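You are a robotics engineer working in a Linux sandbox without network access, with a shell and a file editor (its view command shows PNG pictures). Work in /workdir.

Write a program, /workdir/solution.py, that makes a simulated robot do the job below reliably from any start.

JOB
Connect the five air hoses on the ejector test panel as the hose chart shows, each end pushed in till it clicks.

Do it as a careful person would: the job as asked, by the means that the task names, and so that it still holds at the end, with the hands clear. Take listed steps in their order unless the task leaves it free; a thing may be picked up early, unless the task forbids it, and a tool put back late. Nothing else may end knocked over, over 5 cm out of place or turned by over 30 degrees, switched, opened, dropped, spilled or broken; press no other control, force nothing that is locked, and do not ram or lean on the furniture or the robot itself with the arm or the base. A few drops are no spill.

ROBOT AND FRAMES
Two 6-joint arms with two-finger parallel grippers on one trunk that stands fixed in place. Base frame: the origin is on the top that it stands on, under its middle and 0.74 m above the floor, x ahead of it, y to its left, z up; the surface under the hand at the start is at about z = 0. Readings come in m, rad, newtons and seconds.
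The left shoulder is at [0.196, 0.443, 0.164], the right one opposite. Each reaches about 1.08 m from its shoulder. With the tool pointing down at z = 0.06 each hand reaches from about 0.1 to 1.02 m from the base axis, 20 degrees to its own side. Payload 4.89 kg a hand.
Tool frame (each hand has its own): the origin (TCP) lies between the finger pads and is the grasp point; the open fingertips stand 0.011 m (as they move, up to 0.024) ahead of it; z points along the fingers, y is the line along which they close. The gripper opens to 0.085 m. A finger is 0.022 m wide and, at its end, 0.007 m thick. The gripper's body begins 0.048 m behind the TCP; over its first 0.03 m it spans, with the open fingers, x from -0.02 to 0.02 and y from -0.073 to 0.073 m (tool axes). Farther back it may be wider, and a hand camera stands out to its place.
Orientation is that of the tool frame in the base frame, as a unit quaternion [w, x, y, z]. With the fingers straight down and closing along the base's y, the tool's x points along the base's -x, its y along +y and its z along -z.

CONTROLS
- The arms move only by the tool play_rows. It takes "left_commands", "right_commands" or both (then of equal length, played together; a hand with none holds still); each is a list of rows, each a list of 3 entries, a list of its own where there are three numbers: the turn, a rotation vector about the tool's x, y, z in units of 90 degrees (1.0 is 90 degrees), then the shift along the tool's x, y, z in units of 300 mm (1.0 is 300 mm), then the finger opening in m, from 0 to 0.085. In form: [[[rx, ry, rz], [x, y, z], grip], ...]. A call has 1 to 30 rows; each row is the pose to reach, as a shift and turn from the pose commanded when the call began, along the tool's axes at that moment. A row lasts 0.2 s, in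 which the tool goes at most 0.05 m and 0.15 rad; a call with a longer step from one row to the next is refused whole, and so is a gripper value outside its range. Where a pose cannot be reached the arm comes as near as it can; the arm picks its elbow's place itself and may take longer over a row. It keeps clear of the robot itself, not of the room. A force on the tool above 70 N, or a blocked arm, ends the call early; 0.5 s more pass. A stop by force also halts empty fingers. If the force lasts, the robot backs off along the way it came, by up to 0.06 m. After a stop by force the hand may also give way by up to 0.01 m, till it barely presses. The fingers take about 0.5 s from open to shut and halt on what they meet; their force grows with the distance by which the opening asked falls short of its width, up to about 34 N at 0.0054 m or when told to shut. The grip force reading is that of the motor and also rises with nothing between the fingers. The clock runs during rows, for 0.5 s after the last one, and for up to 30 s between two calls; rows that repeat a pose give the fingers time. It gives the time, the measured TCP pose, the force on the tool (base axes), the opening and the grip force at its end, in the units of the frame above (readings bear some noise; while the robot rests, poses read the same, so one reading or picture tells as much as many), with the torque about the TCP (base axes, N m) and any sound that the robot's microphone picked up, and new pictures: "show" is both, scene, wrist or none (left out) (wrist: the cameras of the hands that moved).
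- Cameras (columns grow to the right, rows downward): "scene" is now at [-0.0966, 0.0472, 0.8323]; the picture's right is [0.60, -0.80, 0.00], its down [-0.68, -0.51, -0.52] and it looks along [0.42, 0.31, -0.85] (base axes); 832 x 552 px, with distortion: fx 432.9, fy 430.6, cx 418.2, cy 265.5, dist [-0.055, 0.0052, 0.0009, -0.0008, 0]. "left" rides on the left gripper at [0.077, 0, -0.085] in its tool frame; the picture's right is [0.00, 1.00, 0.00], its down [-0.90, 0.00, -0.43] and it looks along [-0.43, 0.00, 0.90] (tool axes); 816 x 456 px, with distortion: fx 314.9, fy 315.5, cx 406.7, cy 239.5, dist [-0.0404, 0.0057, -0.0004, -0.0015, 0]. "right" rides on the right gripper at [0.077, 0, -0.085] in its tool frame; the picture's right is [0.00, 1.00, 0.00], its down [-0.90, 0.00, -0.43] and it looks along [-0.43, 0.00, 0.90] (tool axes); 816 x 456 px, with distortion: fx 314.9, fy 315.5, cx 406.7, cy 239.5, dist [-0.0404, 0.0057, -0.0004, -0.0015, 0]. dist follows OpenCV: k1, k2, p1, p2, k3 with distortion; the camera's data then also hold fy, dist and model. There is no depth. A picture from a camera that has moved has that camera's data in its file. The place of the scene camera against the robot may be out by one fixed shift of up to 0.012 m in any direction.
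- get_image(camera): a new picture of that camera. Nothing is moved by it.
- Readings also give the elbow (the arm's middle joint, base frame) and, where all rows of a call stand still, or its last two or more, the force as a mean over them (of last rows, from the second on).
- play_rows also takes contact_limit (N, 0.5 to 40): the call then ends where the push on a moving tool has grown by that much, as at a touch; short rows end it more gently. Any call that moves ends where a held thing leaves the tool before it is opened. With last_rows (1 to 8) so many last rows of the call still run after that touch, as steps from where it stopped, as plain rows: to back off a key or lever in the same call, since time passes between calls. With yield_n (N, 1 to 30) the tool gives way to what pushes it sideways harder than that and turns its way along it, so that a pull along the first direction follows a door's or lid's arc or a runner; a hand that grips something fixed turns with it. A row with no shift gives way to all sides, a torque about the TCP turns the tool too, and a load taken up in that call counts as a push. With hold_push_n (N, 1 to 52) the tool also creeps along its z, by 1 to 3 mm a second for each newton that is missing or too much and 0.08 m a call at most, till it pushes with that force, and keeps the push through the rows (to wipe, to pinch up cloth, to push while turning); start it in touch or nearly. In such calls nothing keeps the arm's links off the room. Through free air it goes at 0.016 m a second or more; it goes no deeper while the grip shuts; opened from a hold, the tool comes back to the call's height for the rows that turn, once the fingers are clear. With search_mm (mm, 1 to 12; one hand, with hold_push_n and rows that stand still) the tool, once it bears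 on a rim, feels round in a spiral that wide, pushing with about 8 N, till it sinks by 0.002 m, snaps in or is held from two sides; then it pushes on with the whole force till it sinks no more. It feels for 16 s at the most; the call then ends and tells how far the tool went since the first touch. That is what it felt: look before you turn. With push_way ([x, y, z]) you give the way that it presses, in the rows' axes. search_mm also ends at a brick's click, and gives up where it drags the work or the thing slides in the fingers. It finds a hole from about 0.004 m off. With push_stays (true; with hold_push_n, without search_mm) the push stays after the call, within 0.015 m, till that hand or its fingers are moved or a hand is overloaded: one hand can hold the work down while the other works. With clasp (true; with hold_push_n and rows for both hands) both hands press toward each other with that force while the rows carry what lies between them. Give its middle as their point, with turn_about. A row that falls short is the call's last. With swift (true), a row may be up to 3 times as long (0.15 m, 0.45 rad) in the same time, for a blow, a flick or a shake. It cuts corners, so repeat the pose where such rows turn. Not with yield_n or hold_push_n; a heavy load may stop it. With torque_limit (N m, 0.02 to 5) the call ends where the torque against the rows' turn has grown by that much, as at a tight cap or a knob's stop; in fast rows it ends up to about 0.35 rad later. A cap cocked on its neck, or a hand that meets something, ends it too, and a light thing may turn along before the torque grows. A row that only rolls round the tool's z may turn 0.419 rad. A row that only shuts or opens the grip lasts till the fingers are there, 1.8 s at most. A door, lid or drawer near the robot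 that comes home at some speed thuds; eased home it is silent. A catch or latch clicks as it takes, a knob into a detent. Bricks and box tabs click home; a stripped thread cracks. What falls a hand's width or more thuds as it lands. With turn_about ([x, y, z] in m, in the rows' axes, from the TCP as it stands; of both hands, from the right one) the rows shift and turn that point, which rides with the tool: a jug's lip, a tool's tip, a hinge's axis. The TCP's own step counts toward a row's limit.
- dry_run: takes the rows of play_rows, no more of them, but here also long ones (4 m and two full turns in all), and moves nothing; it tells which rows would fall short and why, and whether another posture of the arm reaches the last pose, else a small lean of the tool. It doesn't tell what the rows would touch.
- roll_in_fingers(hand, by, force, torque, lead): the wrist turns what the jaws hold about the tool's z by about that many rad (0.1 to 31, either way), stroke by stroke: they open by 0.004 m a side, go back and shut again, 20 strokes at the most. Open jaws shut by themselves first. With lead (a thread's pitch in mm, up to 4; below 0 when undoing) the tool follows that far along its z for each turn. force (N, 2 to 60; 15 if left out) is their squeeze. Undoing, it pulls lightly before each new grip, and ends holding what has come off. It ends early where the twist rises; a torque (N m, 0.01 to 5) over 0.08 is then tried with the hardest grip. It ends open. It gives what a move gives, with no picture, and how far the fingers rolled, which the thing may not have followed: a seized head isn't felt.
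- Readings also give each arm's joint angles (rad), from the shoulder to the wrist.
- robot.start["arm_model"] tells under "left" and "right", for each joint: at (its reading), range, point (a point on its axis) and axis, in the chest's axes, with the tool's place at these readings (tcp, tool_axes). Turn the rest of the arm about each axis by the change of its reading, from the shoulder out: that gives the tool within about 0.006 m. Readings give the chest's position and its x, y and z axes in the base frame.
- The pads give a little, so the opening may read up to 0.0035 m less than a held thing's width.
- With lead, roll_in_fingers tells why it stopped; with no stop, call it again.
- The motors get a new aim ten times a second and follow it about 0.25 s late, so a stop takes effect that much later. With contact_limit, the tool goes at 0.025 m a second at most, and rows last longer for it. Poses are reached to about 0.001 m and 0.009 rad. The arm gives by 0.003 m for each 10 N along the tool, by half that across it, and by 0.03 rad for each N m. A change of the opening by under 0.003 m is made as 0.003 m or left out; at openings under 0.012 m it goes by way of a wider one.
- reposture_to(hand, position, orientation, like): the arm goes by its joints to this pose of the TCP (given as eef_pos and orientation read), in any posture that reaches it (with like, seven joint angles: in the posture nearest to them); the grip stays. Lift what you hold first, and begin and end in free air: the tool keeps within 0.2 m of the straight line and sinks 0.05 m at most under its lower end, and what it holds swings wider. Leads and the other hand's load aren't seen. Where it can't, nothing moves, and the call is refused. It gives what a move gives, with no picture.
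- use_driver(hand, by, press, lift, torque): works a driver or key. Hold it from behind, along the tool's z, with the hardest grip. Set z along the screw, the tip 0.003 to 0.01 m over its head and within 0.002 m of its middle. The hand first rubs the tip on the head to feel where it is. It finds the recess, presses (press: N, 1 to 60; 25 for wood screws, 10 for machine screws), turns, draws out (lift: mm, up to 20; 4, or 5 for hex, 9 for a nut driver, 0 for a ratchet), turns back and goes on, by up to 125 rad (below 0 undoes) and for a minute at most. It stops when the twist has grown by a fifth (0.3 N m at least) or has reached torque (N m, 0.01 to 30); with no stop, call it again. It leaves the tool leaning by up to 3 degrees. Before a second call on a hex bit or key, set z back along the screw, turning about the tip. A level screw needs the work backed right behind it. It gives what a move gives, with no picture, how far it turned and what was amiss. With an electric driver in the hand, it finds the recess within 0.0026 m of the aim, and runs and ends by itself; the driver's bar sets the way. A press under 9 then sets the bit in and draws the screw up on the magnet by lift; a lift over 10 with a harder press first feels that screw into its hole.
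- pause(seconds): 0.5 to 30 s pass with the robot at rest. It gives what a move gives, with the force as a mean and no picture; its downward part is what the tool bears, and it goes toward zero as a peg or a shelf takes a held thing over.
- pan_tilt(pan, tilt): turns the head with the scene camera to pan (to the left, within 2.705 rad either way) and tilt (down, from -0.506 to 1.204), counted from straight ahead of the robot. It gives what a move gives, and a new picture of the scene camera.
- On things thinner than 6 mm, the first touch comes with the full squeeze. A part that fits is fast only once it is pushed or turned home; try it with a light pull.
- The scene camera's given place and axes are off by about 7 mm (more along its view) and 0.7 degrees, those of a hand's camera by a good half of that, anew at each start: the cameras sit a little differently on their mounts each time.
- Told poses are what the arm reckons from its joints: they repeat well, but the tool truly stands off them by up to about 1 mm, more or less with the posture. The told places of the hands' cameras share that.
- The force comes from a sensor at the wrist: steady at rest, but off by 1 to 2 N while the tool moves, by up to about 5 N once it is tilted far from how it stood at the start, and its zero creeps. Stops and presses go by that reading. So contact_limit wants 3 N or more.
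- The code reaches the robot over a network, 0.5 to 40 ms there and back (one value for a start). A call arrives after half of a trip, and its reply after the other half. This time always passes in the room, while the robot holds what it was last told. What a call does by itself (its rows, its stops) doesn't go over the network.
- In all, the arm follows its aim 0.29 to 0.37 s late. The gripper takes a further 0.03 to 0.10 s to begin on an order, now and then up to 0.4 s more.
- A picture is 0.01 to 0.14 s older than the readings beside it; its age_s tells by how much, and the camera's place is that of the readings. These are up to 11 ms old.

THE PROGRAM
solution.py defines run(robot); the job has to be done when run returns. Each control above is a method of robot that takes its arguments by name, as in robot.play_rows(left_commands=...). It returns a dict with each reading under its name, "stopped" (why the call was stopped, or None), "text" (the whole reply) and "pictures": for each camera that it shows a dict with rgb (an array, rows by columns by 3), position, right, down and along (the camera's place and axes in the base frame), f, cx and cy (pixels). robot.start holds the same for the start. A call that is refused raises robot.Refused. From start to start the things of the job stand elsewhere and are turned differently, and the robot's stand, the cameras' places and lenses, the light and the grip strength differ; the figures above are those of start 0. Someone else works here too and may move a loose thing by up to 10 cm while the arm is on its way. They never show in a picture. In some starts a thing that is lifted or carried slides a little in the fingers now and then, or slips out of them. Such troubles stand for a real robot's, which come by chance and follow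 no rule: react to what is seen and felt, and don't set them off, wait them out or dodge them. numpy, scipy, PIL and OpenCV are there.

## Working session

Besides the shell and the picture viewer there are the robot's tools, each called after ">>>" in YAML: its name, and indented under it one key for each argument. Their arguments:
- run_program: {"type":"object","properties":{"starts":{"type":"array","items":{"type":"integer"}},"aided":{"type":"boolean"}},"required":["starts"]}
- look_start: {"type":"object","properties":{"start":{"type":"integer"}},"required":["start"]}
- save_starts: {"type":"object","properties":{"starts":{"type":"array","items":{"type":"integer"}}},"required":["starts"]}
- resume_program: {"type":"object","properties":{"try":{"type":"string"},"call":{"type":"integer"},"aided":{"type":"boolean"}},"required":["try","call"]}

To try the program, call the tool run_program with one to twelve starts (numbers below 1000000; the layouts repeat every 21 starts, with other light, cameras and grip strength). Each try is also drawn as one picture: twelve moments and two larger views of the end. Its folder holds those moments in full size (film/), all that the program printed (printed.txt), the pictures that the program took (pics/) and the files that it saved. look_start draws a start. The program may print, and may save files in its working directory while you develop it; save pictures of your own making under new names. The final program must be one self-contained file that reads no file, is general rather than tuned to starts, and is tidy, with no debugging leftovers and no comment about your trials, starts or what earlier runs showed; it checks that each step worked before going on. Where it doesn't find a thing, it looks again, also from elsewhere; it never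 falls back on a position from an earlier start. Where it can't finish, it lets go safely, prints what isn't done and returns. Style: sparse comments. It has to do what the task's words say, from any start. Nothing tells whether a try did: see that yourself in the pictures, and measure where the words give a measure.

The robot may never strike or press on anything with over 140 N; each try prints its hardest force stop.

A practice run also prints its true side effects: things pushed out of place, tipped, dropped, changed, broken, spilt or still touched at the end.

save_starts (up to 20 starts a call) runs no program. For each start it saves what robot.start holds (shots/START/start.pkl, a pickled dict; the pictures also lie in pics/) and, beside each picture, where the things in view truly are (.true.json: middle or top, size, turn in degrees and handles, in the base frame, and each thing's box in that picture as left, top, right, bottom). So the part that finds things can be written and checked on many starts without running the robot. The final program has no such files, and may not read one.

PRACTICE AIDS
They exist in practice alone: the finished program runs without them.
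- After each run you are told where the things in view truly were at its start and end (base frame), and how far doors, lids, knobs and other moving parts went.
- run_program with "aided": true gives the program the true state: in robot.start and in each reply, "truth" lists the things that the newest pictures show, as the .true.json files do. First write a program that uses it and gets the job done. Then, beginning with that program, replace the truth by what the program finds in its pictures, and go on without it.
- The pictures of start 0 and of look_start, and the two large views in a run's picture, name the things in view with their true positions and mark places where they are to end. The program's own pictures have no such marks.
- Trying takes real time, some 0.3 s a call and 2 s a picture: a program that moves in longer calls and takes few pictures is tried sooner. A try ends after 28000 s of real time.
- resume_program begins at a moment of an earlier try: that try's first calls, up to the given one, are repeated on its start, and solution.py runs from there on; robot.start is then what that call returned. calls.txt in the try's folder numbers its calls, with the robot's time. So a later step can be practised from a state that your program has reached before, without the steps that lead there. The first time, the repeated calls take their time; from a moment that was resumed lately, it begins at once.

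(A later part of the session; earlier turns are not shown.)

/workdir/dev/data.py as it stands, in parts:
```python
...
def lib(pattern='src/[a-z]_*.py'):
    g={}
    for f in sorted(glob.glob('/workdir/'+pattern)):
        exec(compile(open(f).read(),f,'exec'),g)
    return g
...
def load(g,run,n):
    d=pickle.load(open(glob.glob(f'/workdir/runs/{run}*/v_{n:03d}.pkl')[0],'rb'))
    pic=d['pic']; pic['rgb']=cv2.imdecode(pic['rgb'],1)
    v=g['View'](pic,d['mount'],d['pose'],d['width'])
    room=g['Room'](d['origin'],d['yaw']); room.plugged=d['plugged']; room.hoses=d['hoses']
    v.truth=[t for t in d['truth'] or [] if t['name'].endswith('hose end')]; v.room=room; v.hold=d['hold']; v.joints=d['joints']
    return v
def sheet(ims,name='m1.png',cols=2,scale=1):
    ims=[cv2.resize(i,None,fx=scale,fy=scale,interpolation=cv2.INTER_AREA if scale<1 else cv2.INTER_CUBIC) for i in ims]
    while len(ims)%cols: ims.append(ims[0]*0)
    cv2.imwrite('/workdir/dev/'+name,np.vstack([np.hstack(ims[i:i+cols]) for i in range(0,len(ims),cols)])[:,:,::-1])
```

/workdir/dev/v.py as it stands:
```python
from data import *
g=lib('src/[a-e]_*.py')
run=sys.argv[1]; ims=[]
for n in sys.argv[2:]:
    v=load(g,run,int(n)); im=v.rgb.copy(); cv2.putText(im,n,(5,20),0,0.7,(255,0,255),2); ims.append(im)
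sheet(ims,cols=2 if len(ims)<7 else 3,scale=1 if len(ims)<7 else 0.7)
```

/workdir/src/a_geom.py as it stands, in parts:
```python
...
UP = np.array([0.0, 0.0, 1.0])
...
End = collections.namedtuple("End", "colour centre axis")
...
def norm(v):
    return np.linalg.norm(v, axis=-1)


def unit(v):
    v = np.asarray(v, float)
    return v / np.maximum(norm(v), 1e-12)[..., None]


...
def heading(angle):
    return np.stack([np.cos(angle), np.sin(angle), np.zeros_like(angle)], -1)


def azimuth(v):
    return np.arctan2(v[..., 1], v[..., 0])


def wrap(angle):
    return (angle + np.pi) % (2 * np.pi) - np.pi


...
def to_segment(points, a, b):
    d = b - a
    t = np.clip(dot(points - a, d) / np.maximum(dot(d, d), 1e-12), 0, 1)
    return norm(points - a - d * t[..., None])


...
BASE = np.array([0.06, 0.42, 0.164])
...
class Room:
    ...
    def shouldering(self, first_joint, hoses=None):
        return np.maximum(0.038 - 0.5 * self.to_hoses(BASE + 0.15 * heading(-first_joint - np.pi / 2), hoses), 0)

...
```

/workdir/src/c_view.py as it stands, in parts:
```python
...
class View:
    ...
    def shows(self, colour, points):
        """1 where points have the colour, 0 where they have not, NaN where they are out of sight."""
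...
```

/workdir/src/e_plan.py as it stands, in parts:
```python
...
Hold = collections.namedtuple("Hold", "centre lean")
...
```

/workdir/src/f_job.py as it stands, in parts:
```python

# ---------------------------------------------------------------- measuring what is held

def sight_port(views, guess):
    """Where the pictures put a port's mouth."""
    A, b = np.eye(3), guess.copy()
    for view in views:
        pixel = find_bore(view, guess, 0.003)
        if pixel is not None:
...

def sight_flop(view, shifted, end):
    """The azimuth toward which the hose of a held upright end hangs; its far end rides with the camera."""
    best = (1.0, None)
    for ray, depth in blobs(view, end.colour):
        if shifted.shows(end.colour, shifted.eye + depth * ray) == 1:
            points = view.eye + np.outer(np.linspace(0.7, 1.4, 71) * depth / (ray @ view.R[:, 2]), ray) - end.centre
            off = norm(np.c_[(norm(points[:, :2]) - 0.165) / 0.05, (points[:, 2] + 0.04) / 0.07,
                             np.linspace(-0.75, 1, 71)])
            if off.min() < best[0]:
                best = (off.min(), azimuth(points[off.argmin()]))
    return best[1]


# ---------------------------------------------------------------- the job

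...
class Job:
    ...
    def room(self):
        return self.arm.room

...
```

View /workdir/dev/m1.png

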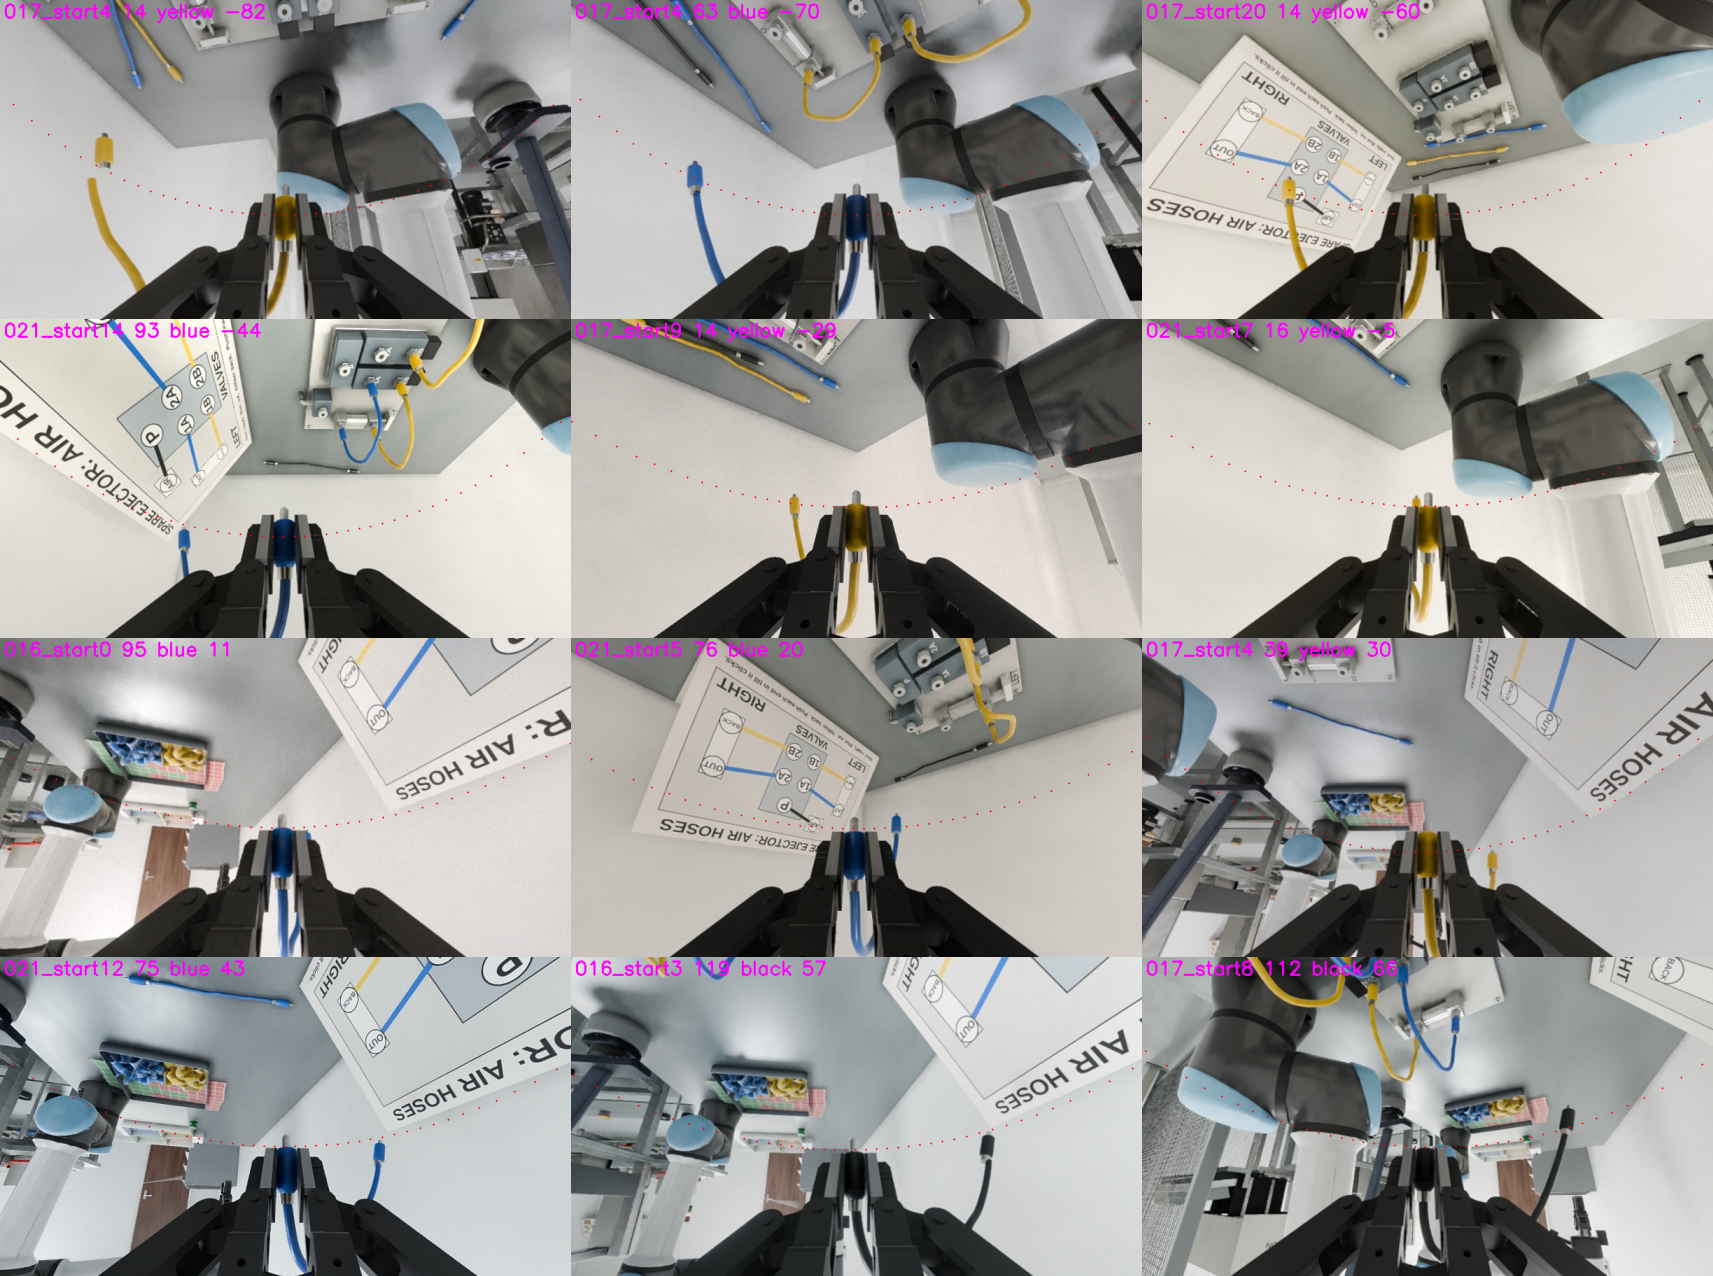

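```bash
cd /workdir/dev; export OMP_NUM_THREADS=1; cat > t24.py <<'E'
from data import *
import time
g=lib('src/[a-f]_*.py'); globals().update(g)
L=pickle.load(open('/tmp/flops.pkl','rb'))
def flop2(view,end,way):
    outs,reach,drop=(v.ravel() for v in np.meshgrid(way+np.pi+np.radians(np.arange(-120,121,1.5)),[0.158,0.167,0.176],np.arange(0.02,0.081,0.005)))
    outs=outs
    radial=heading(outs)
    centres=end.centre+reach[:,None]*radial-drop[:,None]*UP
    ax=0.45*radial-0.893*UP
    rays=unit(centres-view.eye); side=unit(np.cross(ax,rays))
    def share(spots):
        spots=np.array(spots)
        pts=centres[:,None]+ax[:,None]*spots[:,:1]+side[:,None]*spots[:,1:]
        s=view.shows(end.colour,pts)
        p,R=view.pose
        t=(pts-view.eye)@R
        s[np.abs(t[...,1])<0.11*norm(t)]=np.nan
        n=np.isfinite(s).sum(1)
        return np.nansum(s,1)/np.maximum(n,1), n/len(spots)
    body,seen=share([(s,a) for s in (-0.014,-0.009,-0.004,0.001,0.005) for a in (-0.004,0,0.004)])
    around,seen2=share([(s,a) for s in (-0.035,-0.025,-0.014,-0.004,0.005) for a in (-0.012,0.012)]+[(0.016,a) for a in (-0.006,0,0.006)]+[(0.024,0)])
    hose,seen3=share([(s,a) for s in (-0.03,-0.036,-0.042) for a in (0,)])
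    score=np.where(seen>0.45,body-1.2*around+0.3*hose-0.05*((drop-0.051)/0.025)**2,-1)
    k=score.argmax()
    return score[k],wrap(outs[k]-way-np.pi),reach[k],drop[k]
res=[]
t0=time.time()
for l in L:
  for n in l[1][:1]:
    v=load(g,l[0],n); h=Hold(*v.hold); p,R=v.pose; c=p+R@h.centre; way=azimuth(R[:,0])
    s,f,r,d=flop2(v,End(l[2],c,-UP),way)
    res.append((l[0],n,l[2],np.degrees(l[3]),np.degrees(f),s,r,d))
print(time.time()-t0)
for r in sorted(res,key=lambda r:r[5]):
    if not abs(r[3]-r[4])<6 or r[5]<0.9: print('%s %d %s true %.0f est %.0f score %.2f %.3f %.3f'%r)
E
python t24.py
```

```text
11.642634630203247
016_start1 97 blue true 1 est -96 score -0.00 0.158 0.050
017_start20 37 yellow true -14 est -110 score -0.00 0.158 0.050
017_start7 42 yellow true -8 est -105 score -0.00 0.158 0.050
017_start8 39 yellow true 18 est -120 score -0.00 0.158 0.050
021_start14 14 yellow true 128 est -110 score -0.00 0.158 0.050
021_start15 45 blue true 0 est -106 score -0.00 0.158 0.050
021_start5 42 yellow true -16 est -108 score -0.00 0.158 0.050
021_start7 16 yellow true -5 est -105 score -0.00 0.158 0.050
016_start2 40 yellow true 3 est 92 score 0.09 0.158 0.040
021_start7 18 yellow true -7 est -110 score 0.10 0.158 0.080
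016_start1 47 yellow true 17 est 85 score 0.10 0.167 0.050
016_start1 96 blue true 0 est -82 score 0.12 0.158 0.065
021_start15 43 blue true -2 est -75 score 0.13 0.158 0.050
016_start2 41 yellow true 12 est 48 score 0.29 0.176 0.020
016_start0 95 blue true 11 est -79 score 0.33 0.158 0.045
017_start5 41 yellow true -1 est 87 score 0.36 0.176 0.040
017_start7 41 yellow true -4 est 92 score 0.59 0.176 0.020
017_start20 38 yellow true -17 est -16 score 0.59 0.176 0.060
017_start20 36 yellow true 9 est -34 score 0.65 0.176 0.020
016_start3 47 yellow true 13 est 14 score 0.68 0.158 0.080
017_start4 112 black true nan est 79 score 0.71 0.167 0.050
021_start7 128 black true -0 est 75 score 0.72 0.176 0.070
021_start7 68 blue true 12 est 12 score 0.74 0.176 0.060
017_start4 114 black true 9 est -31 score 0.76 0.158 0.055
021_start7 124 black true 7 est 61 score 0.79 0.176 0.070
017_start5 123 black true 13 est -15 score 0.80 0.167 0.025
021_start7 66 blue true 24 est 24 score 0.83 0.158 0.030
017_start4 113 black true 11 est 12 score 0.84 0.158 0.060
017_start5 124 black true -7 est 105 score 0.94 0.158 0.070
017_start5 125 black true 6 est -15 score 0.95 0.158 0.025
017_start5 126 black true 5 est -63 score 0.96 0.167 0.030
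017_start7 39 yellow true nan est -47 score 1.07 0.176 0.025
021_start7 14 yellow true nan est -47 score 1.09 0.176 0.030
```

```bash
cd /workdir/dev; export OMP_NUM_THREADS=1; cat > t25.py <<'E'
from data import *
g=lib('src/[a-f]_*.py'); globals().update(g)
ims=[]
for run,n in [('021_start14',14),('017_start4',112),('021_start7',128),('017_start4',114),('021_start7',124),('017_start5',123),('017_start5',124),('017_start5',126),('021_start7',14)]:
    v=load(g,run,n); im=v.rgb.copy()
    cv2.putText(im,f'{run} {n}',(5,25),0,0.9,(255,0,255),2)
    ims.append(im)
sheet(ims,cols=3,scale=0.7)
E
python t25.py
```

```text
(no output)
```

View /workdir/dev/m1.png

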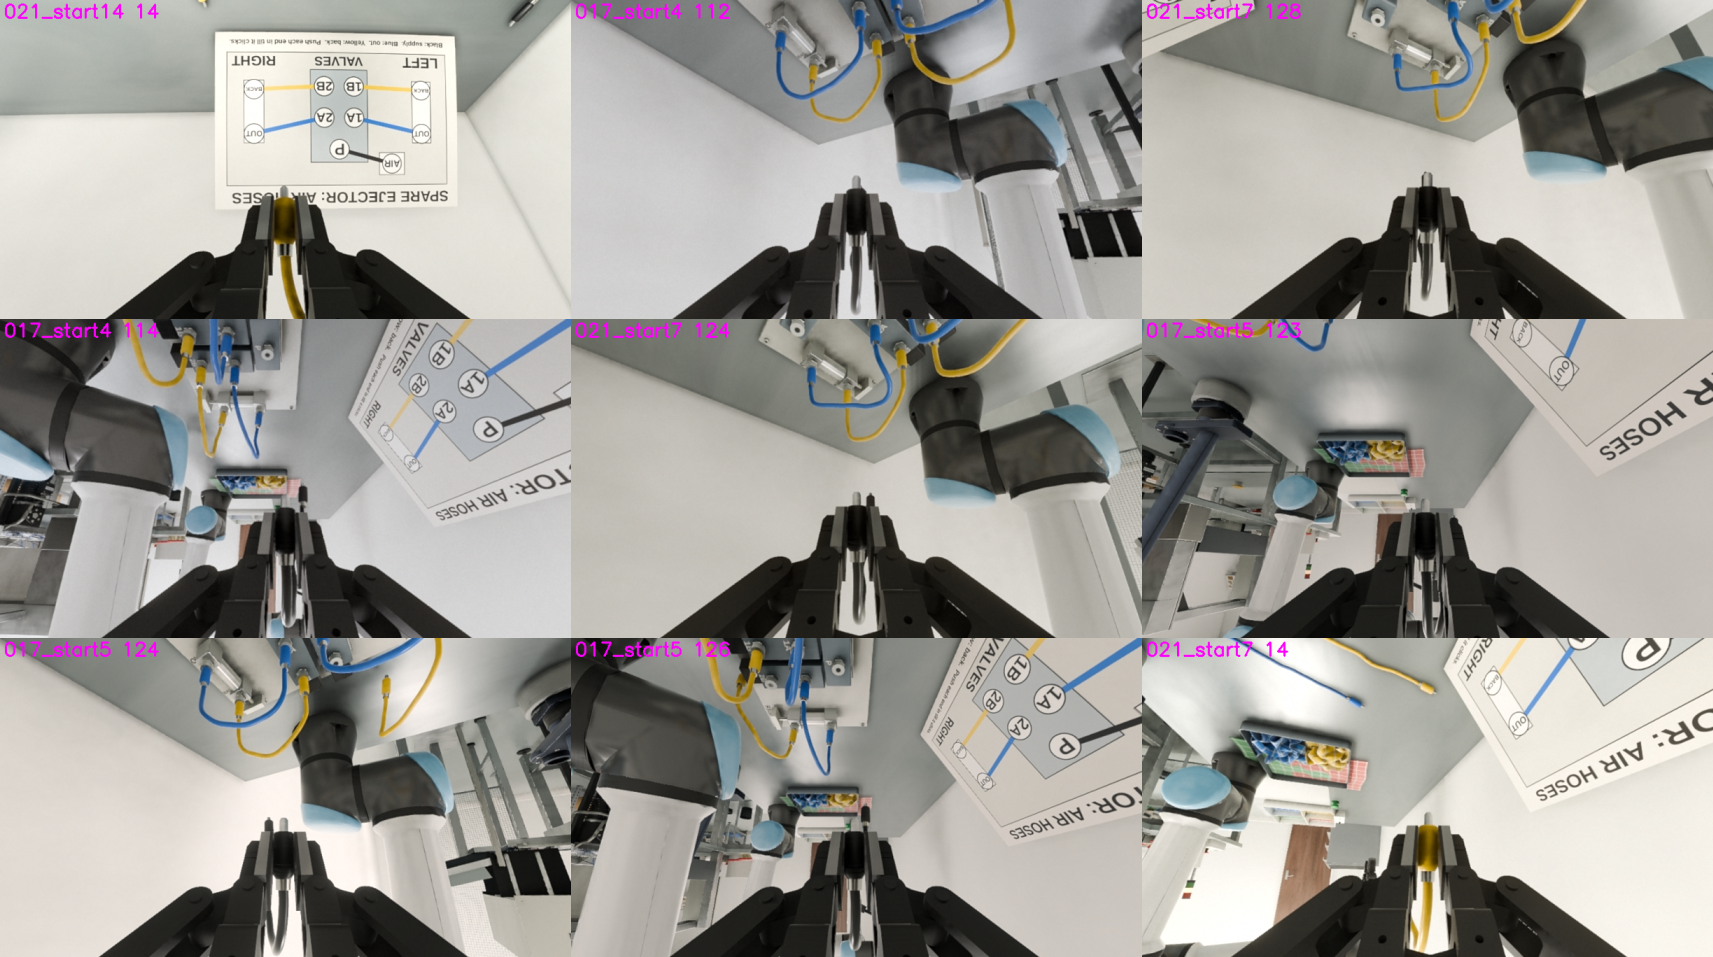

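```bash
cd /workdir; export OMP_NUM_THREADS=1; python - <<'E'
import re
s=open('src/f_job.py').read()
a=s.index('def sight_flop'); b=s.index('# ---------------------------------------------------------------- the job')
s=s[:a]+'''def flop_scores(view, end):
    """For each of FLOPS, how much the far end of the held hose seems to hang that way."""
    p, R = view.pose
    out, reach, drop = np.meshgrid(azimuth(-R[:, 0]) + FLOPS, [0.158, 0.167, 0.176], np.arange(0.025, 0.076, 0.005),
                                   indexing="ij")
    centres = end.centre + reach[..., None] * heading(out) - drop[..., None] * UP
    axis = 0.45 * heading(out) - 0.893 * UP
    frame = np.stack([axis, unit(np.cross(axis, centres - view.eye))], -2)

    def share(along, aside):
        points = centres[..., None, :] + np.array(list(itertools.product(along, aside))) @ frame
        between_fingers = np.abs(unit(points - view.eye) @ R[:, 1]) < 0.11
        shown = np.where(between_fingers, np.nan, view.shows(end.colour, points))
        return np.nansum(shown, -1) / np.maximum(np.isfinite(shown).sum(-1), 1), np.isfinite(shown).mean(-1)

    body, seen = share(np.linspace(-0.014, 0.005, 5), [-0.004, 0, 0.004])
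    around = (0.85 * share(np.linspace(-0.035, 0.005, 5), [-0.012, 0.012])[0]
              + 0.35 * share([0.016, 0.022], [-0.006, 0, 0.006])[0])
    score = np.maximum(body - around + 0.3 * share([-0.03, -0.036, -0.042], [0])[0], 0.5 * body)
    return (np.where(seen > 0.45, score, 0.7 - 0.1 * FLOPS[:, None, None] ** 2)
            - 0.1 * ((drop - 0.051) / 0.025) ** 2).max((1, 2))


def drifted(belief):
    return (belief - ((FLOPS[:, None] - FLOPS) / 0.65) ** 2).max(1)


'''+s[b:]
s=s.replace('''
# ---------------------------------------------------------------- measuring what is held

''','''
# ---------------------------------------------------------------- measuring what is held

FLOPS = np.radians(np.arange(-140, 141, 2))


''')
open('src/f_job.py','w').write(s)
E
cd dev; cat > t24.py <<'E'
from data import *
import time
g=lib('src/[a-f]_*.py'); globals().update(g)
L=pickle.load(open('/tmp/flops.pkl','rb'))
last=None; res=[]
for l in L:
    n=l[1][0]
    v=load(g,l[0],n); h=Hold(*v.hold); p,R=v.pose; c=p+R@h.centre; way=azimuth(R[:,0])
    if last is None or last[0]!=l[0] or n-last[1]>2: belief=0*FLOPS; k=0
    last=(l[0],n); k+=1
    s=flop_scores(v,End(l[2],c,-UP)); belief=drifted(belief)+s
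    f=np.degrees(FLOPS[belief.argmax()]); t=np.degrees(l[3])
    res.append(abs(f-t))
    if not abs(f-t)<10: print(l[0],n,l[2],'k',k,'true %.0f est %.0f single %.0f %.2f'%(t,f,np.degrees(FLOPS[s.argmax()]),s.max()))
print(np.nanpercentile(res,[50,90,95]))
E
python t24.py
```

```text
016_start0 95 blue k 1 true 11 est 0 single 0 0.70
016_start1 47 yellow k 2 true 17 est 98 single 0 0.70
016_start2 41 yellow k 3 true 12 est 0 single 0 0.70
016_start3 47 yellow k 2 true 13 est 0 single 0 0.70
016_start3 48 yellow k 3 true 52 est 0 single 48 0.90
017_start20 37 yellow k 2 true -14 est 0 single 0 0.70
017_start20 38 yellow k 3 true -17 est 0 single 0 0.70
017_start4 112 black k 2 true nan est 12 single 0 0.70
017_start5 123 black k 1 true 13 est -50 single -50 0.70
017_start5 126 black k 4 true 5 est -16 single -16 0.89
017_start7 39 yellow k 1 true nan est -46 single -46 1.11
017_start8 39 yellow k 1 true 18 est 0 single 0 0.70
021_start14 14 yellow k 1 true 128 est 0 single 0 0.70
021_start14 16 yellow k 2 true 59 est 0 single 60 1.27
021_start5 42 yellow k 1 true -16 est 0 single 0 0.70
021_start7 14 yellow k 1 true nan est -46 single -46 1.11
021_start7 128 black k 4 true -0 est 12 single 0 0.70
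[ 0.98475848  6.60117498 14.25543398]
```

```bash
cd /workdir/dev; export OMP_NUM_THREADS=1; (time V=1 python t16.py 01 LY,RY,LB,RB,K) > /tmp/a.txt 2>&1 & (V=1 python t16.py 23 LY,LB,K,RY,RB > /tmp/b.txt 2>&1); wait; cat /tmp/a.txt /tmp/b.txt
```

```text
[0.37, 0.403, 0] LY,RY,LB,RB,K
LY  180  0.7/1B/   0  0.7/1B/ -20  0.7/1B/ -40  0.7/1B/ -60  0.7/1B/ -80  1.0/1B/ -90  1.8/1B/ -90  3.4/LK/ 130  1.1/LK/ 130  1.0/LK/ 119
             1B land 998765679999742211136654210001124689  seat .........000000000000....00.........
      LEFT BACK land 456777889999997665310011111222345665  seat ...........000000000000....00000....
RY  180  0.8/2B/-100  1.2/RK/-120  1.2/RK/-140  1.5/RK/-140  3.6/RK/  59  2.8/RK/  59  2.2/RK/  59  1.8/RK/  59  1.0/2B/   0  0.6/2B/   0
             2B land 864211100001232110013689999999998999  seat .......000000000000.................
     RIGHT BACK land 544433322211111111112368999999877655  seat ....000000000000....00000...........
LB  180  0.7/1A/ -60  0.8/1A/ -30  0.8/1A/ -49  0.9/1A/ -70  2.1/1A/-100  1.5/LT/ 130  1.1/LT/ 110  1.0/LT/  90  0.9/LT/  70  0.9/1A/  70
             1A land 999999999975211000000000000137999999  seat ........110000000000....00001.......
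       LEFT OUT land 999999999986310011111111222233466789  seat .........0000000000000...00000001...
RB  180  1.3/2A/ -70  1.5/RT/-100  1.5/RT/-120  2.1/RT/-120  2.9/RT/  80  2.4/RT/  80  2.1/RT/  80  1.7/RT/  80  1.6/RT/  80  1.4/2A/   0
             2A land 999999973100000000001247999999999999  seat .......310000000000.................
      RIGHT OUT land 986433322222111111111223479999999999  seat ...11000000000000...00000000........
 K  180  0.5/PP/ -40  0.5/PP/ -60  0.9/PP/ -70  1.9/PP/ -90  2.8/AR/ 110  2.0/AR/  99  1.0/AR/  80  0.9/AR/  59  1.4/PP/  59  1.4/PP/  39
              P land 999999999732111246763100012599999999  seat .........1000000000...000001........
            AIR land 999999995210013689997644444456899999  seat ......11000000000000....000001122...
[0.37, 0.353, 0] LY,RY,LB,RB,K
LY  180  0.9/1B/  -9  0.9/1B/ -30  0.9/1B/ -49  0.9/1B/ -70  0.9/1B/ -90  1.0/1B/-100  1.7/1B/-110  3.6/1B/-110  5.2/1B/ -20  1.6/LK/  99
             1B land 886544578999743211236654210012357899  seat .......000000000000....00...........
      LEFT BACK land 678888899999987665310011111222345666  seat ..........000000000000....0000......
RY  180  0.9/2B/-100  0.9/2B/-120  1.4/RK/-130  1.5/RK/-150  2.1/RK/-160  2.2/RK/ -49  2.2/RK/ -70  1.4/2B/  -9  0.6/2B/  -9  0.6/2B/ -30
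             2B land 642100000001232110013689999999998888  seat ......000000000000..................
     RIGHT BACK land 222233332221111111112368999997422222  seat ..0000000000000....0000000..........
LB  180  0.7/1A/ -60  0.8/1A/ -30  0.8/1A/ -49  0.9/1A/ -70  2.1/1A/-100  1.8/LT/ 119  0.9/LT/ 110  1.0/LT/  99  1.0/LT/  80  1.0/1A/  70
             1A land 999999999975311100000000000137999999  seat ........11000000000...00000.........
       LEFT OUT land 999999999986310011111111222334566789  seat ........0000000000000...00000000....
RB  180  1.3/2A/ -70  1.5/RT/ -90  1.5/RT/-110  1.7/RT/-120  2.8/RT/  90  2.5/RT/  90  2.2/RT/  90  1.9/RT/  90  1.8/RT/  80  1.8/RT/  70
             2A land 999999995100000000001247999999999999  seat .......31000000000..................
      RIGHT OUT land 986543322222211111111123479999999999  seat ..11100000000000...000000000........
 K  180  0.5/PP/ -40  0.5/PP/ -60  0.9/PP/ -70  1.9/PP/ -90  2.8/AR/ 110  2.0/AR/  99  1.0/AR/  80  0.9/AR/  59  0.9/AR/  49  1.4/PP/  39
              P land 999999999732111246763100012599999999  seat .........100000000...0000001........
            AIR land 999999995210013689987543333445799999  seat ......11000000000000...00000011.....

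real	0m29.602s
user	0m28.139s
sys	0m0.305s
[0.37, 0.453, 0] LY,LB,K,RY,RB
LY  180  0.5/1B/   0  0.5/1B/ -20  0.5/1B/ -40  0.5/1B/ -60  0.5/1B/ -80  0.6/1B/ -60  0.6/1B/ -80  1.1/LK/ 150  1.1/LK/ 140  1.1/LK/ 119
             1B land 788887899999742211246775310000000135  seat ..........000000000000....000.......
      LEFT BACK land 222356789999998875311011111222333322  seat ...........0000000000000...0000000..
LB  180  0.7/1A/ -80  0.7/1A/ -90  0.8/1A/ -49  0.8/1A/ -70  0.8/1A/ -90  1.3/LT/ 130  0.7/LT/ 110  0.8/LT/  99  0.8/LT/  80  0.9/1A/  70
             1A land 999767899974211000000000000137999999  seat .........000000000000....00013......
       LEFT OUT land 999999999986310001111111112223346789  seat .........0000000000000....000000111.
 K  180  0.5/PP/ -40  0.5/PP/ -60  0.5/PP/ -80  0.5/PP/-100  0.6/PP/-110  1.7/AR/  90  0.8/AR/  80  0.7/AR/  59  1.3/PP/  59  0.7/AR/  20
              P land 987889987642111124653100012599999999  seat .......0000000000000...00001........
            AIR land 999999963100013689998777666557999999  seat .......10000000000000...0000011221..
RY  180  1.6/RK/ -90  1.6/RK/-110  1.9/RK/-120  5.1/RK/-120  7.0/RK/  49  4.1/RK/  49  3.3/RK/  39  2.7/RK/  39  2.3/RK/  39  1.9/RK/  39
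             2B land 998642211001232111369999999999988899  seat .........00000000011................
     RIGHT BACK land 765544332222211111112489999999888888  seat ......000000000000...0000...........
RB  180  2.5/RT/ -60  2.5/RT/ -80  2.5/RT/-100  2.5/RT/-120  3.1/RT/-130  4.8/RT/  59  4.2/RT/  59  3.8/RT/  59  3.5/RT/  59  3.2/RT/  59
             2A land 999999973100000001236999999999999999  seat ........1000000............4........
      RIGHT OUT land 998655544433333333322223589999999999  seat .....0000000000000...00000..........
[0.32, 0.453, 0] LY,LB,K,RY,RB
LY   98  2.3/LK/  -9  2.8/LK/ -20  3.4/LK/ -20  4.0/LK/ -20  4.3/1B/ -60  4.6/LK/   0  4.8/LK/ -20  1.8/LK/ 140  1.2/LK/ 140  1.2/LK/ 119
             1B land 899999999999853221236654334444456778  seat ...........000000000000.............
      LEFT BACK land 544677789999998876311111112223334566  seat ..............00000000000....0......
LB   98  0.7/1A/ -80  0.8/1A/ -80  0.8/1A/ -49  0.8/1A/ -70  1.4/1A/ -80  1.4/LT/ 119  0.8/LT/ 110  0.8/LT/  99  1.1/LT/  90  1.3/LT/ 110
             1A land 999999999975211000000000000137999999  seat ..........000000000000....001.......
       LEFT OUT land 999999999986310001111111112223345689  seat ...........000000000000....000001...
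 K   98  0.6/PP/ -40  0.6/PP/ -60  0.6/PP/ -80  0.6/PP/-100  1.1/PP/-100  1.7/AR/  90  0.8/AR/  80  0.7/AR/  70  1.0/AR/  30  0.7/AR/  20
              P land 998899987642111124653100012599999999  seat ........0000000000000...0001........
            AIR land 999999963100013689998876532246999999  seat .........0000000000000...00001122...
RY   50  1.7/RK/-100  1.7/RK/-120  2.2/RK/-120  6.5/RK/-120  9.5/2B/ -40  9.3/RK/  39  5.9/RK/  39  3.9/RK/  39  3.1/RK/  39  2.7/RK/  39
             2B land 999987532223443212479999999999999999  seat ..........0000000011................
     RIGHT BACK land 887665443222211111123699999999999999  seat ......000000000000....0.............
RB   50  2.6/RT/ -60  2.6/RT/ -80  2.6/RT/-100  2.6/RT/-120  3.3/RT/-120  5.2/RT/  59  4.6/RT/  59  4.1/RT/  49  3.6/RT/  49  3.3/RT/  49
             2A land 999999995200000001236999999999999999  seat .........000000.....2...............
      RIGHT OUT land 998765544443333333322223589999999999  seat .....0000000000000...00000..........
```

```bash
cd /workdir; grep -vE "push|   held|sight|refine|found|rise" runs/021_start15/log.txt | cut -c1-230 | head -90
```

```text
[10 19s p5] ROOM [-0.0001 -0.0002 -0.0007  0.0025  0.0015 -0.0002] [0.3193 0.4536 0.0004] 0.0037
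[12 22s p6] CHART ((blue, (1A, LEFT OUT)), (blue, (2A, RIGHT OUT)), (yellow, (1B, LEFT BACK)), (yellow, (2B, RIGHT BACK)), (black, (P, AIR)))
[13 24s p6] STEP yellow ((1B, LEFT BACK)) ()
[24 49s p11]   grip 1.5100 [0.4095 0.7033 0.0259] lean 0.7850 depth 0.0057 skew 0.2000 roll [0.0003 0.0005 1.    ] back [0.0003 0.0005 1.    ]
[26 53s p12]   standoff [0.4246 0.6954 0.007 ] [ 0.8289 -0.5585 -0.0319] (0.5185, 0.9623, 0.9636) err [-1.4 -0.6 -0. ] yaw -34/-125.0 tilt 88.2/89
[30 60s p12]   closed 0.0127 38.1000 [ 0.22 -1.45 -0.69] [0. 0. 0.]
[30 60s p12]   hold ([-0.0013  0.      0.0254], 0.7807)
[38 88s p15]   flop True -30.8841 now None None best (LEFT BACK, 15) 3.4349
[44 107s p17]   flop False 0.0000 now (LEFT BACK, 15) 5.3585 best (1B, 11) 4.4011
[50 118s p19]   flop True 38.8446 now (1B, 11) 7.3405 best (LEFT BACK, 32) 3.8869
[57 137s p21]   flop False 0.0000 now (LEFT BACK, 32) 9.0950 best (1B, 11) 4.4011
[61 144s p23]   seat LEFT BACK way 140.0000 mouth-port [-0.5073 -1.0496 -0.0441]
[61 144s p23]     peck 0.0000 0.0000
[70 155s p23]     peck -0.0022 0.0000
[85 174s p23]       !! None (heard: snap) [0.2113 0.5983 0.0795]
[89 181s p23] STEP yellow ((1B, LEFT BACK)) LEFT BACK
[95 192s p26]   traced 1.0000 [0.408  0.5887 0.0163] [ 0.6201  0.0063 -0.7845] err [1.  0.7 1.3] yaw 1/170.0 tilt 38.3/35
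[95 192s p26]   fitted (1.0000, 0.7037, 0.2571) err [-2.2  1.8  3.7] yaw -0/170.0 tilt 34.8/35
[95 192s p26]   plan second 1.1267 out 0.5125 0.1810
[100 204s p28]   plan second 1.2008 out 0.1672 0.1818
[100 204s p28]   grip 0.0686 [0.4007 0.6002 0.0341] lean 0.6100 depth 0.0095 skew 0.0000 roll [0.4128 0.8661 0.2819] back [0.4128 0.8661 0.2819]
[102 207s p29]   standoff [0.4061 0.5887 0.0157] [ 0.5735  0.0021 -0.8192] (0.6481, 1.0000, 0.8545) err [-0.9  0.7  0.7] yaw 0/170.0 tilt 35.0/35
[107 215s p29]   closed 0.0127 38.7000 [-1.63 -0.19  0.51] [0. 0. 0.]
[107 215s p29]   hold ([-0.0011  0.      0.0227], 0.6071)
[116 233s p32]   seat 1B way -60.0000 mouth-port [-0.0596  0.2586  0.2129]
[116 233s p32]     peck 0.0000 0.0000
[132 254s p32]       !! None (heard: snap) [0.2266 0.465  0.0877]
[142 267s p35]   traced 1.0000 [0.2225 0.5908 0.058 ] [ 0.0536  0.0551 -0.997 ] err [-1.5  3.8 -5. ] yaw 46/14.0 tilt 4.4/3
[142 267s p35]   fitted (0.8085, 1.0000, 0.7451) err [0.2 2.6 1.9] yaw 36/14.0 tilt 3.3/3
[142 267s p35]   arc [0.359  1.4258 1.5605]
[142 267s p35] STEP blue ((1A, LEFT OUT)) ()
[152 293s p40]   grip 0.7100 [0.1077 0.7077 0.0259] lean 0.7850 depth 0.0057 skew 0.0000 roll [0.     0.0001 1.    ] back [0.     0.0001 1.    ]
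[154 296s p41]   standoff [0.0905 0.7088 0.0072] [-0.9988  0.047  -0.011 ] (0.9630, 0.9815, 0.3455) err [-1.5 -0.2  1.2] yaw 177/-94.0 tilt 89.4/90
[154 296s p41]   standoff alone [0.0901 0.7092 0.0033] [-0.9941  0.0571 -0.0923] 1.0000 err [-1.9  0.2 -2.7] yaw 177/-94.0 tilt 84.7/90
[156 300s p41]       !! stopped in row 8 (left hand): the force on the tool changed by as much as was asked; the commanded pose now lies on the row's line, as far along as the tool got (stopped in row 8 (left hand): the force on t
[158 302s p41]   closed 0.0127 38.5000 [-1.22  0.23  0.8 ] [0.     0.0001 0.0006]
[158 302s p41]   hold ([-0.0025  0.      0.0279], 0.7862)
[165 326s p44]   flop False 0.0000 now None None best (LEFT OUT, 31) 2.6761
[167 331s p44]       !! None (the left upper arm leant on something, up to 6 N) [0.2797 0.605  0.3263]
[169 333s p45]       !! None (the left upper arm leant on something, up to 6 N) [0.2795 0.6048 0.3655]
[170 333s p46]   flop False 0.0000 now (LEFT OUT, 31) 2.6761 best (LEFT OUT, 31) 2.6761
[171 337s p46]       !! None (the left upper arm leant on something, up to 7 N) [0.2798 0.6052 0.1902]
[173 340s p47]       !! None (the left upper arm leant on something, up to 6 N) [0.2798 0.6051 0.1085]
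[174 340s p48]   seat LEFT OUT way 130.0000 mouth-port [-0.7418 -0.8208  0.2052]
[174 340s p48]     peck 0.0000 0.0000
[175 342s p48]       !! None (the left upper arm leant on something, up to 6 N) [0.2788 0.6046 0.0931]
[176 343s p48]       !! None (the left upper arm leant on something, up to 5 N) [0.2794 0.604  0.0933]
[177 344s p48]       !! None (the left upper arm leant on something, up to 5 N) [0.2793 0.604  0.0916]
[178 346s p48]       !! None (the left upper arm leant on something, up to 5 N) [0.2793 0.6043 0.0907]
[179 347s p48]       !! None (the left upper arm leant on something, up to 5 N) [0.2791 0.6042 0.0897]
[180 348s p48]       !! None (the left upper arm leant on something, up to 5 N) [0.2798 0.6038 0.0876]
[181 349s p48]       !! None (the left upper arm leant on something, up to 5 N) [0.2797 0.6039 0.0874]
[182 351s p48]       !! None (the left upper arm leant on something, up to 5 N) [0.2797 0.604  0.0873]
[183 352s p48]       !! None (the left upper arm leant on something, up to 5 N) [0.2795 0.6039 0.0873]
[184 353s p48]       !! None (the left upper arm leant on something, up to 5 N) [0.2795 0.6039 0.0933]
[184 353s p48]     peck -0.0022 0.0000
[185 354s p48]       !! None (the left upper arm leant on something, up to 4 N) [0.2811 0.6024 0.093 ]
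[188 358s p48]       !! None (the left upper arm leant on something, up to 4 N) [0.2814 0.6024 0.0891]
[189 359s p48]       !! None (the left upper arm leant on something, up to 4 N) [0.2814 0.6023 0.0882]
[190 360s p48]       !! None (the left upper arm leant on something, up to 4 N) [0.2811 0.6025 0.0878]
[191 362s p48]       !! None (the left upper arm leant on something, up to 4 N) [0.2809 0.6024 0.0877]
[192 363s p48]       !! None (the left upper arm leant on something, up to 4 N) [0.2811 0.6025 0.0877]
[193 364s p48]       !! None (the left upper arm leant on something, up to 4 N) [0.2812 0.6023 0.0925]
[193 364s p48]     peck 0.0022 0.0000
[194 365s p48]       !! None (the left upper arm leant on something, up to 5 N) [0.2774 0.6057 0.0925]
[195 367s p48]       !! None (the left upper arm leant on something, up to 5 N) [0.2782 0.6063 0.0936]
[196 368s p48]       !! None (the left upper arm leant on something, up to 4 N) [0.2774 0.6052 0.0926]
[197 369s p48]       !! None (the left upper arm leant on something, up to 4 N) [0.2776 0.6054 0.0917]
[200 373s p48]       !! None (the left upper arm leant on something, up to 4 N) [0.2777 0.6056 0.088 ]
[201 374s p48]       !! None (the left upper arm leant on something, up to 4 N) [0.2776 0.6058 0.0876]
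[202 376s p48]       !! None (the left upper arm leant on something, up to 4 N) [0.2776 0.6058 0.0875]
[203 377s p48]       !! None (the left upper arm leant on something, up to 4 N) [0.2763 0.6064 0.0847]
[204 378s p48]       !! None (the left upper arm leant on something, up to 5 N) [0.2759 0.6066 0.0835]
[205 379s p48]       !! None (the left upper arm leant on something, up to 5 N) [0.2754 0.6062 0.0821]
[206 381s p48]       !! None (the left upper arm leant on something, up to 5 N) [0.2752 0.6063 0.0807]
[207 382s p48]       !! None (the left upper arm leant on something, up to 5 N) [0.275  0.6063 0.0797]
[208 383s p48]       !! None (the left upper arm leant on something, up to 5 N) [0.2748 0.6064 0.0795]
[209 384s p48]       !! None (the left upper arm leant on something, up to 5 N) [0.2746 0.6064 0.0794]
[210 386s p48]       !! None (the left upper arm leant on something, up to 5 N) [0.2746 0.6064 0.0794]
[211 387s p48]       !! None (the left upper arm leant on something, up to 5 N) [0.2745 0.6066 0.0792]
[212 388s p48]       !! None (the left upper arm leant on something, up to 5 N) [0.2743 0.6064 0.0794]
[213 390s p48]       !! None (the left upper arm leant on something, up to 5 N) [0.2736 0.6072 0.0783]
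[214 391s p48]       !! None (the left upper arm leant on something, up to 10 N) [0.2722 0.6087 0.0756]
[214 391s p48]      rock -0.0800 [-1.97  1.11 21.46] set()
[215 393s p48]       !! None (the left upper arm leant on something, up to 9 N) [0.2748 0.6061 0.0792]
[215 393s p48]      rock 0.0800 [-6.67  4.4  17.2 ] set()
[216 395s p48]       !! None (the left upper arm leant on something, up to 12 N) [0.2705 0.6104 0.0733]
[216 395s p48]      rock -0.1600 [-3.36 -2.06 19.37] set()
[217 397s p48]       !! None (the left upper arm leant on something, up to 12 N) [0.2731 0.6075 0.0774]
[217 397s p48]      rock 0.0000 [-5.66  1.44 17.42] set()
```

```bash
cd /workdir/dev; export OMP_NUM_THREADS=1; cat > t26.py <<'E'
from data import *
g=lib('src/[a-f]_*.py'); globals().update(g)
np.set_printoptions(precision=3,suppress=True,linewidth=200)
for n in range(33,52):
    v=load(g,'021_start15',n); q=v.joints
    pts=list(v.room.hoses.values())[0]
    side=heading(-q[0]-np.pi/2)
    gap=to_segment(pts,BASE,BASE+0.158*side)
    print(n,np.degrees(q[:2]),gap.min().round(4),pts[gap.argmin()], (pts[gap.argmin()]-BASE)@side, v.room.shouldering(q[0]))
print(pts[::6])
E
python t26.py; python v.py 021_start15 33 35 45 47
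```

```text
33 [-10.084 -47.785] 0.1741 [0.219 0.484 0.135] -0.03466130669587155 0.0
34 [-22.918 -21.887] 0.1741 [0.219 0.484 0.135] 0.003559594453733412 0.0
35 [-55.176 -12.892] 0.1459 [0.219 0.481 0.128] 0.09585605069589295 0.0
36 [-42.513  10.084] 0.1651 [0.22  0.481 0.121] 0.06313983811018849 0.0
37 [-52.712   2.693] 0.1519 [0.22  0.481 0.121] 0.09039153775387557 0.0
38 [-85.428 -23.892] 0.0837 [0.221 0.484 0.13 ] 0.15553972814113212 0.0
39 [-68.812  -9.225] 0.1225 [0.221 0.483 0.127] 0.12719511888154983 0.0
40 [-76.891  -0.172] 0.1044 [0.221 0.484 0.13 ] 0.14244820777699763 0.0
41 [-74.083   3.38 ] 0.1109 [0.221 0.484 0.13 ] 0.13743696235230682 0.0
42 [-77.292   8.021] 0.1035 [0.221 0.484 0.13 ] 0.1431364561641031 0.0
43 [-49.274 -26.127] 0.1569 [0.22  0.481 0.121] 0.0814834464779311 0.0
44 [-49.274 -25.325] 0.1569 [0.22  0.481 0.121] 0.0814834464779311 0.0
45 [-94.423 -22.689] 0.0611 [0.223 0.487 0.139] 0.16740832974895023 0.008077247499326166
46 [-94.595 -22.288] 0.0607 [0.223 0.487 0.139] 0.1675718167351255 0.008272962824573647
47 [-94.595 -18.678] 0.0607 [0.223 0.487 0.139] 0.1675718167351255 0.008272962824573647
48 [-94.481 -11.115] 0.061 [0.223 0.487 0.139] 0.16746299289215283 0.008142550502657123
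49 [-66.692 -27.101] 0.127 [0.221 0.482 0.124] 0.12286548750650096 0.0
50 [-20.626 -17.991] 0.1766 [0.221 0.483 0.127] -0.002342042803852181 0.0
51 [  4.412 -11.688] 0.1766 [0.221 0.483 0.127] -0.07523619496376567 0.0
[[0.219 0.477 0.094]
 [0.219 0.48  0.113]
 [0.221 0.484 0.13 ]
 [0.224 0.492 0.146]
 [0.227 0.505 0.159]
 [0.231 0.52  0.168]
 [0.236 0.538 0.167]
 [0.236 0.554 0.16 ]
 [0.233 0.568 0.148]
 [0.228 0.581 0.136]
 [0.223 0.587 0.119]
 [0.221 0.589 0.101]
 [0.221 0.589 0.083]]
```

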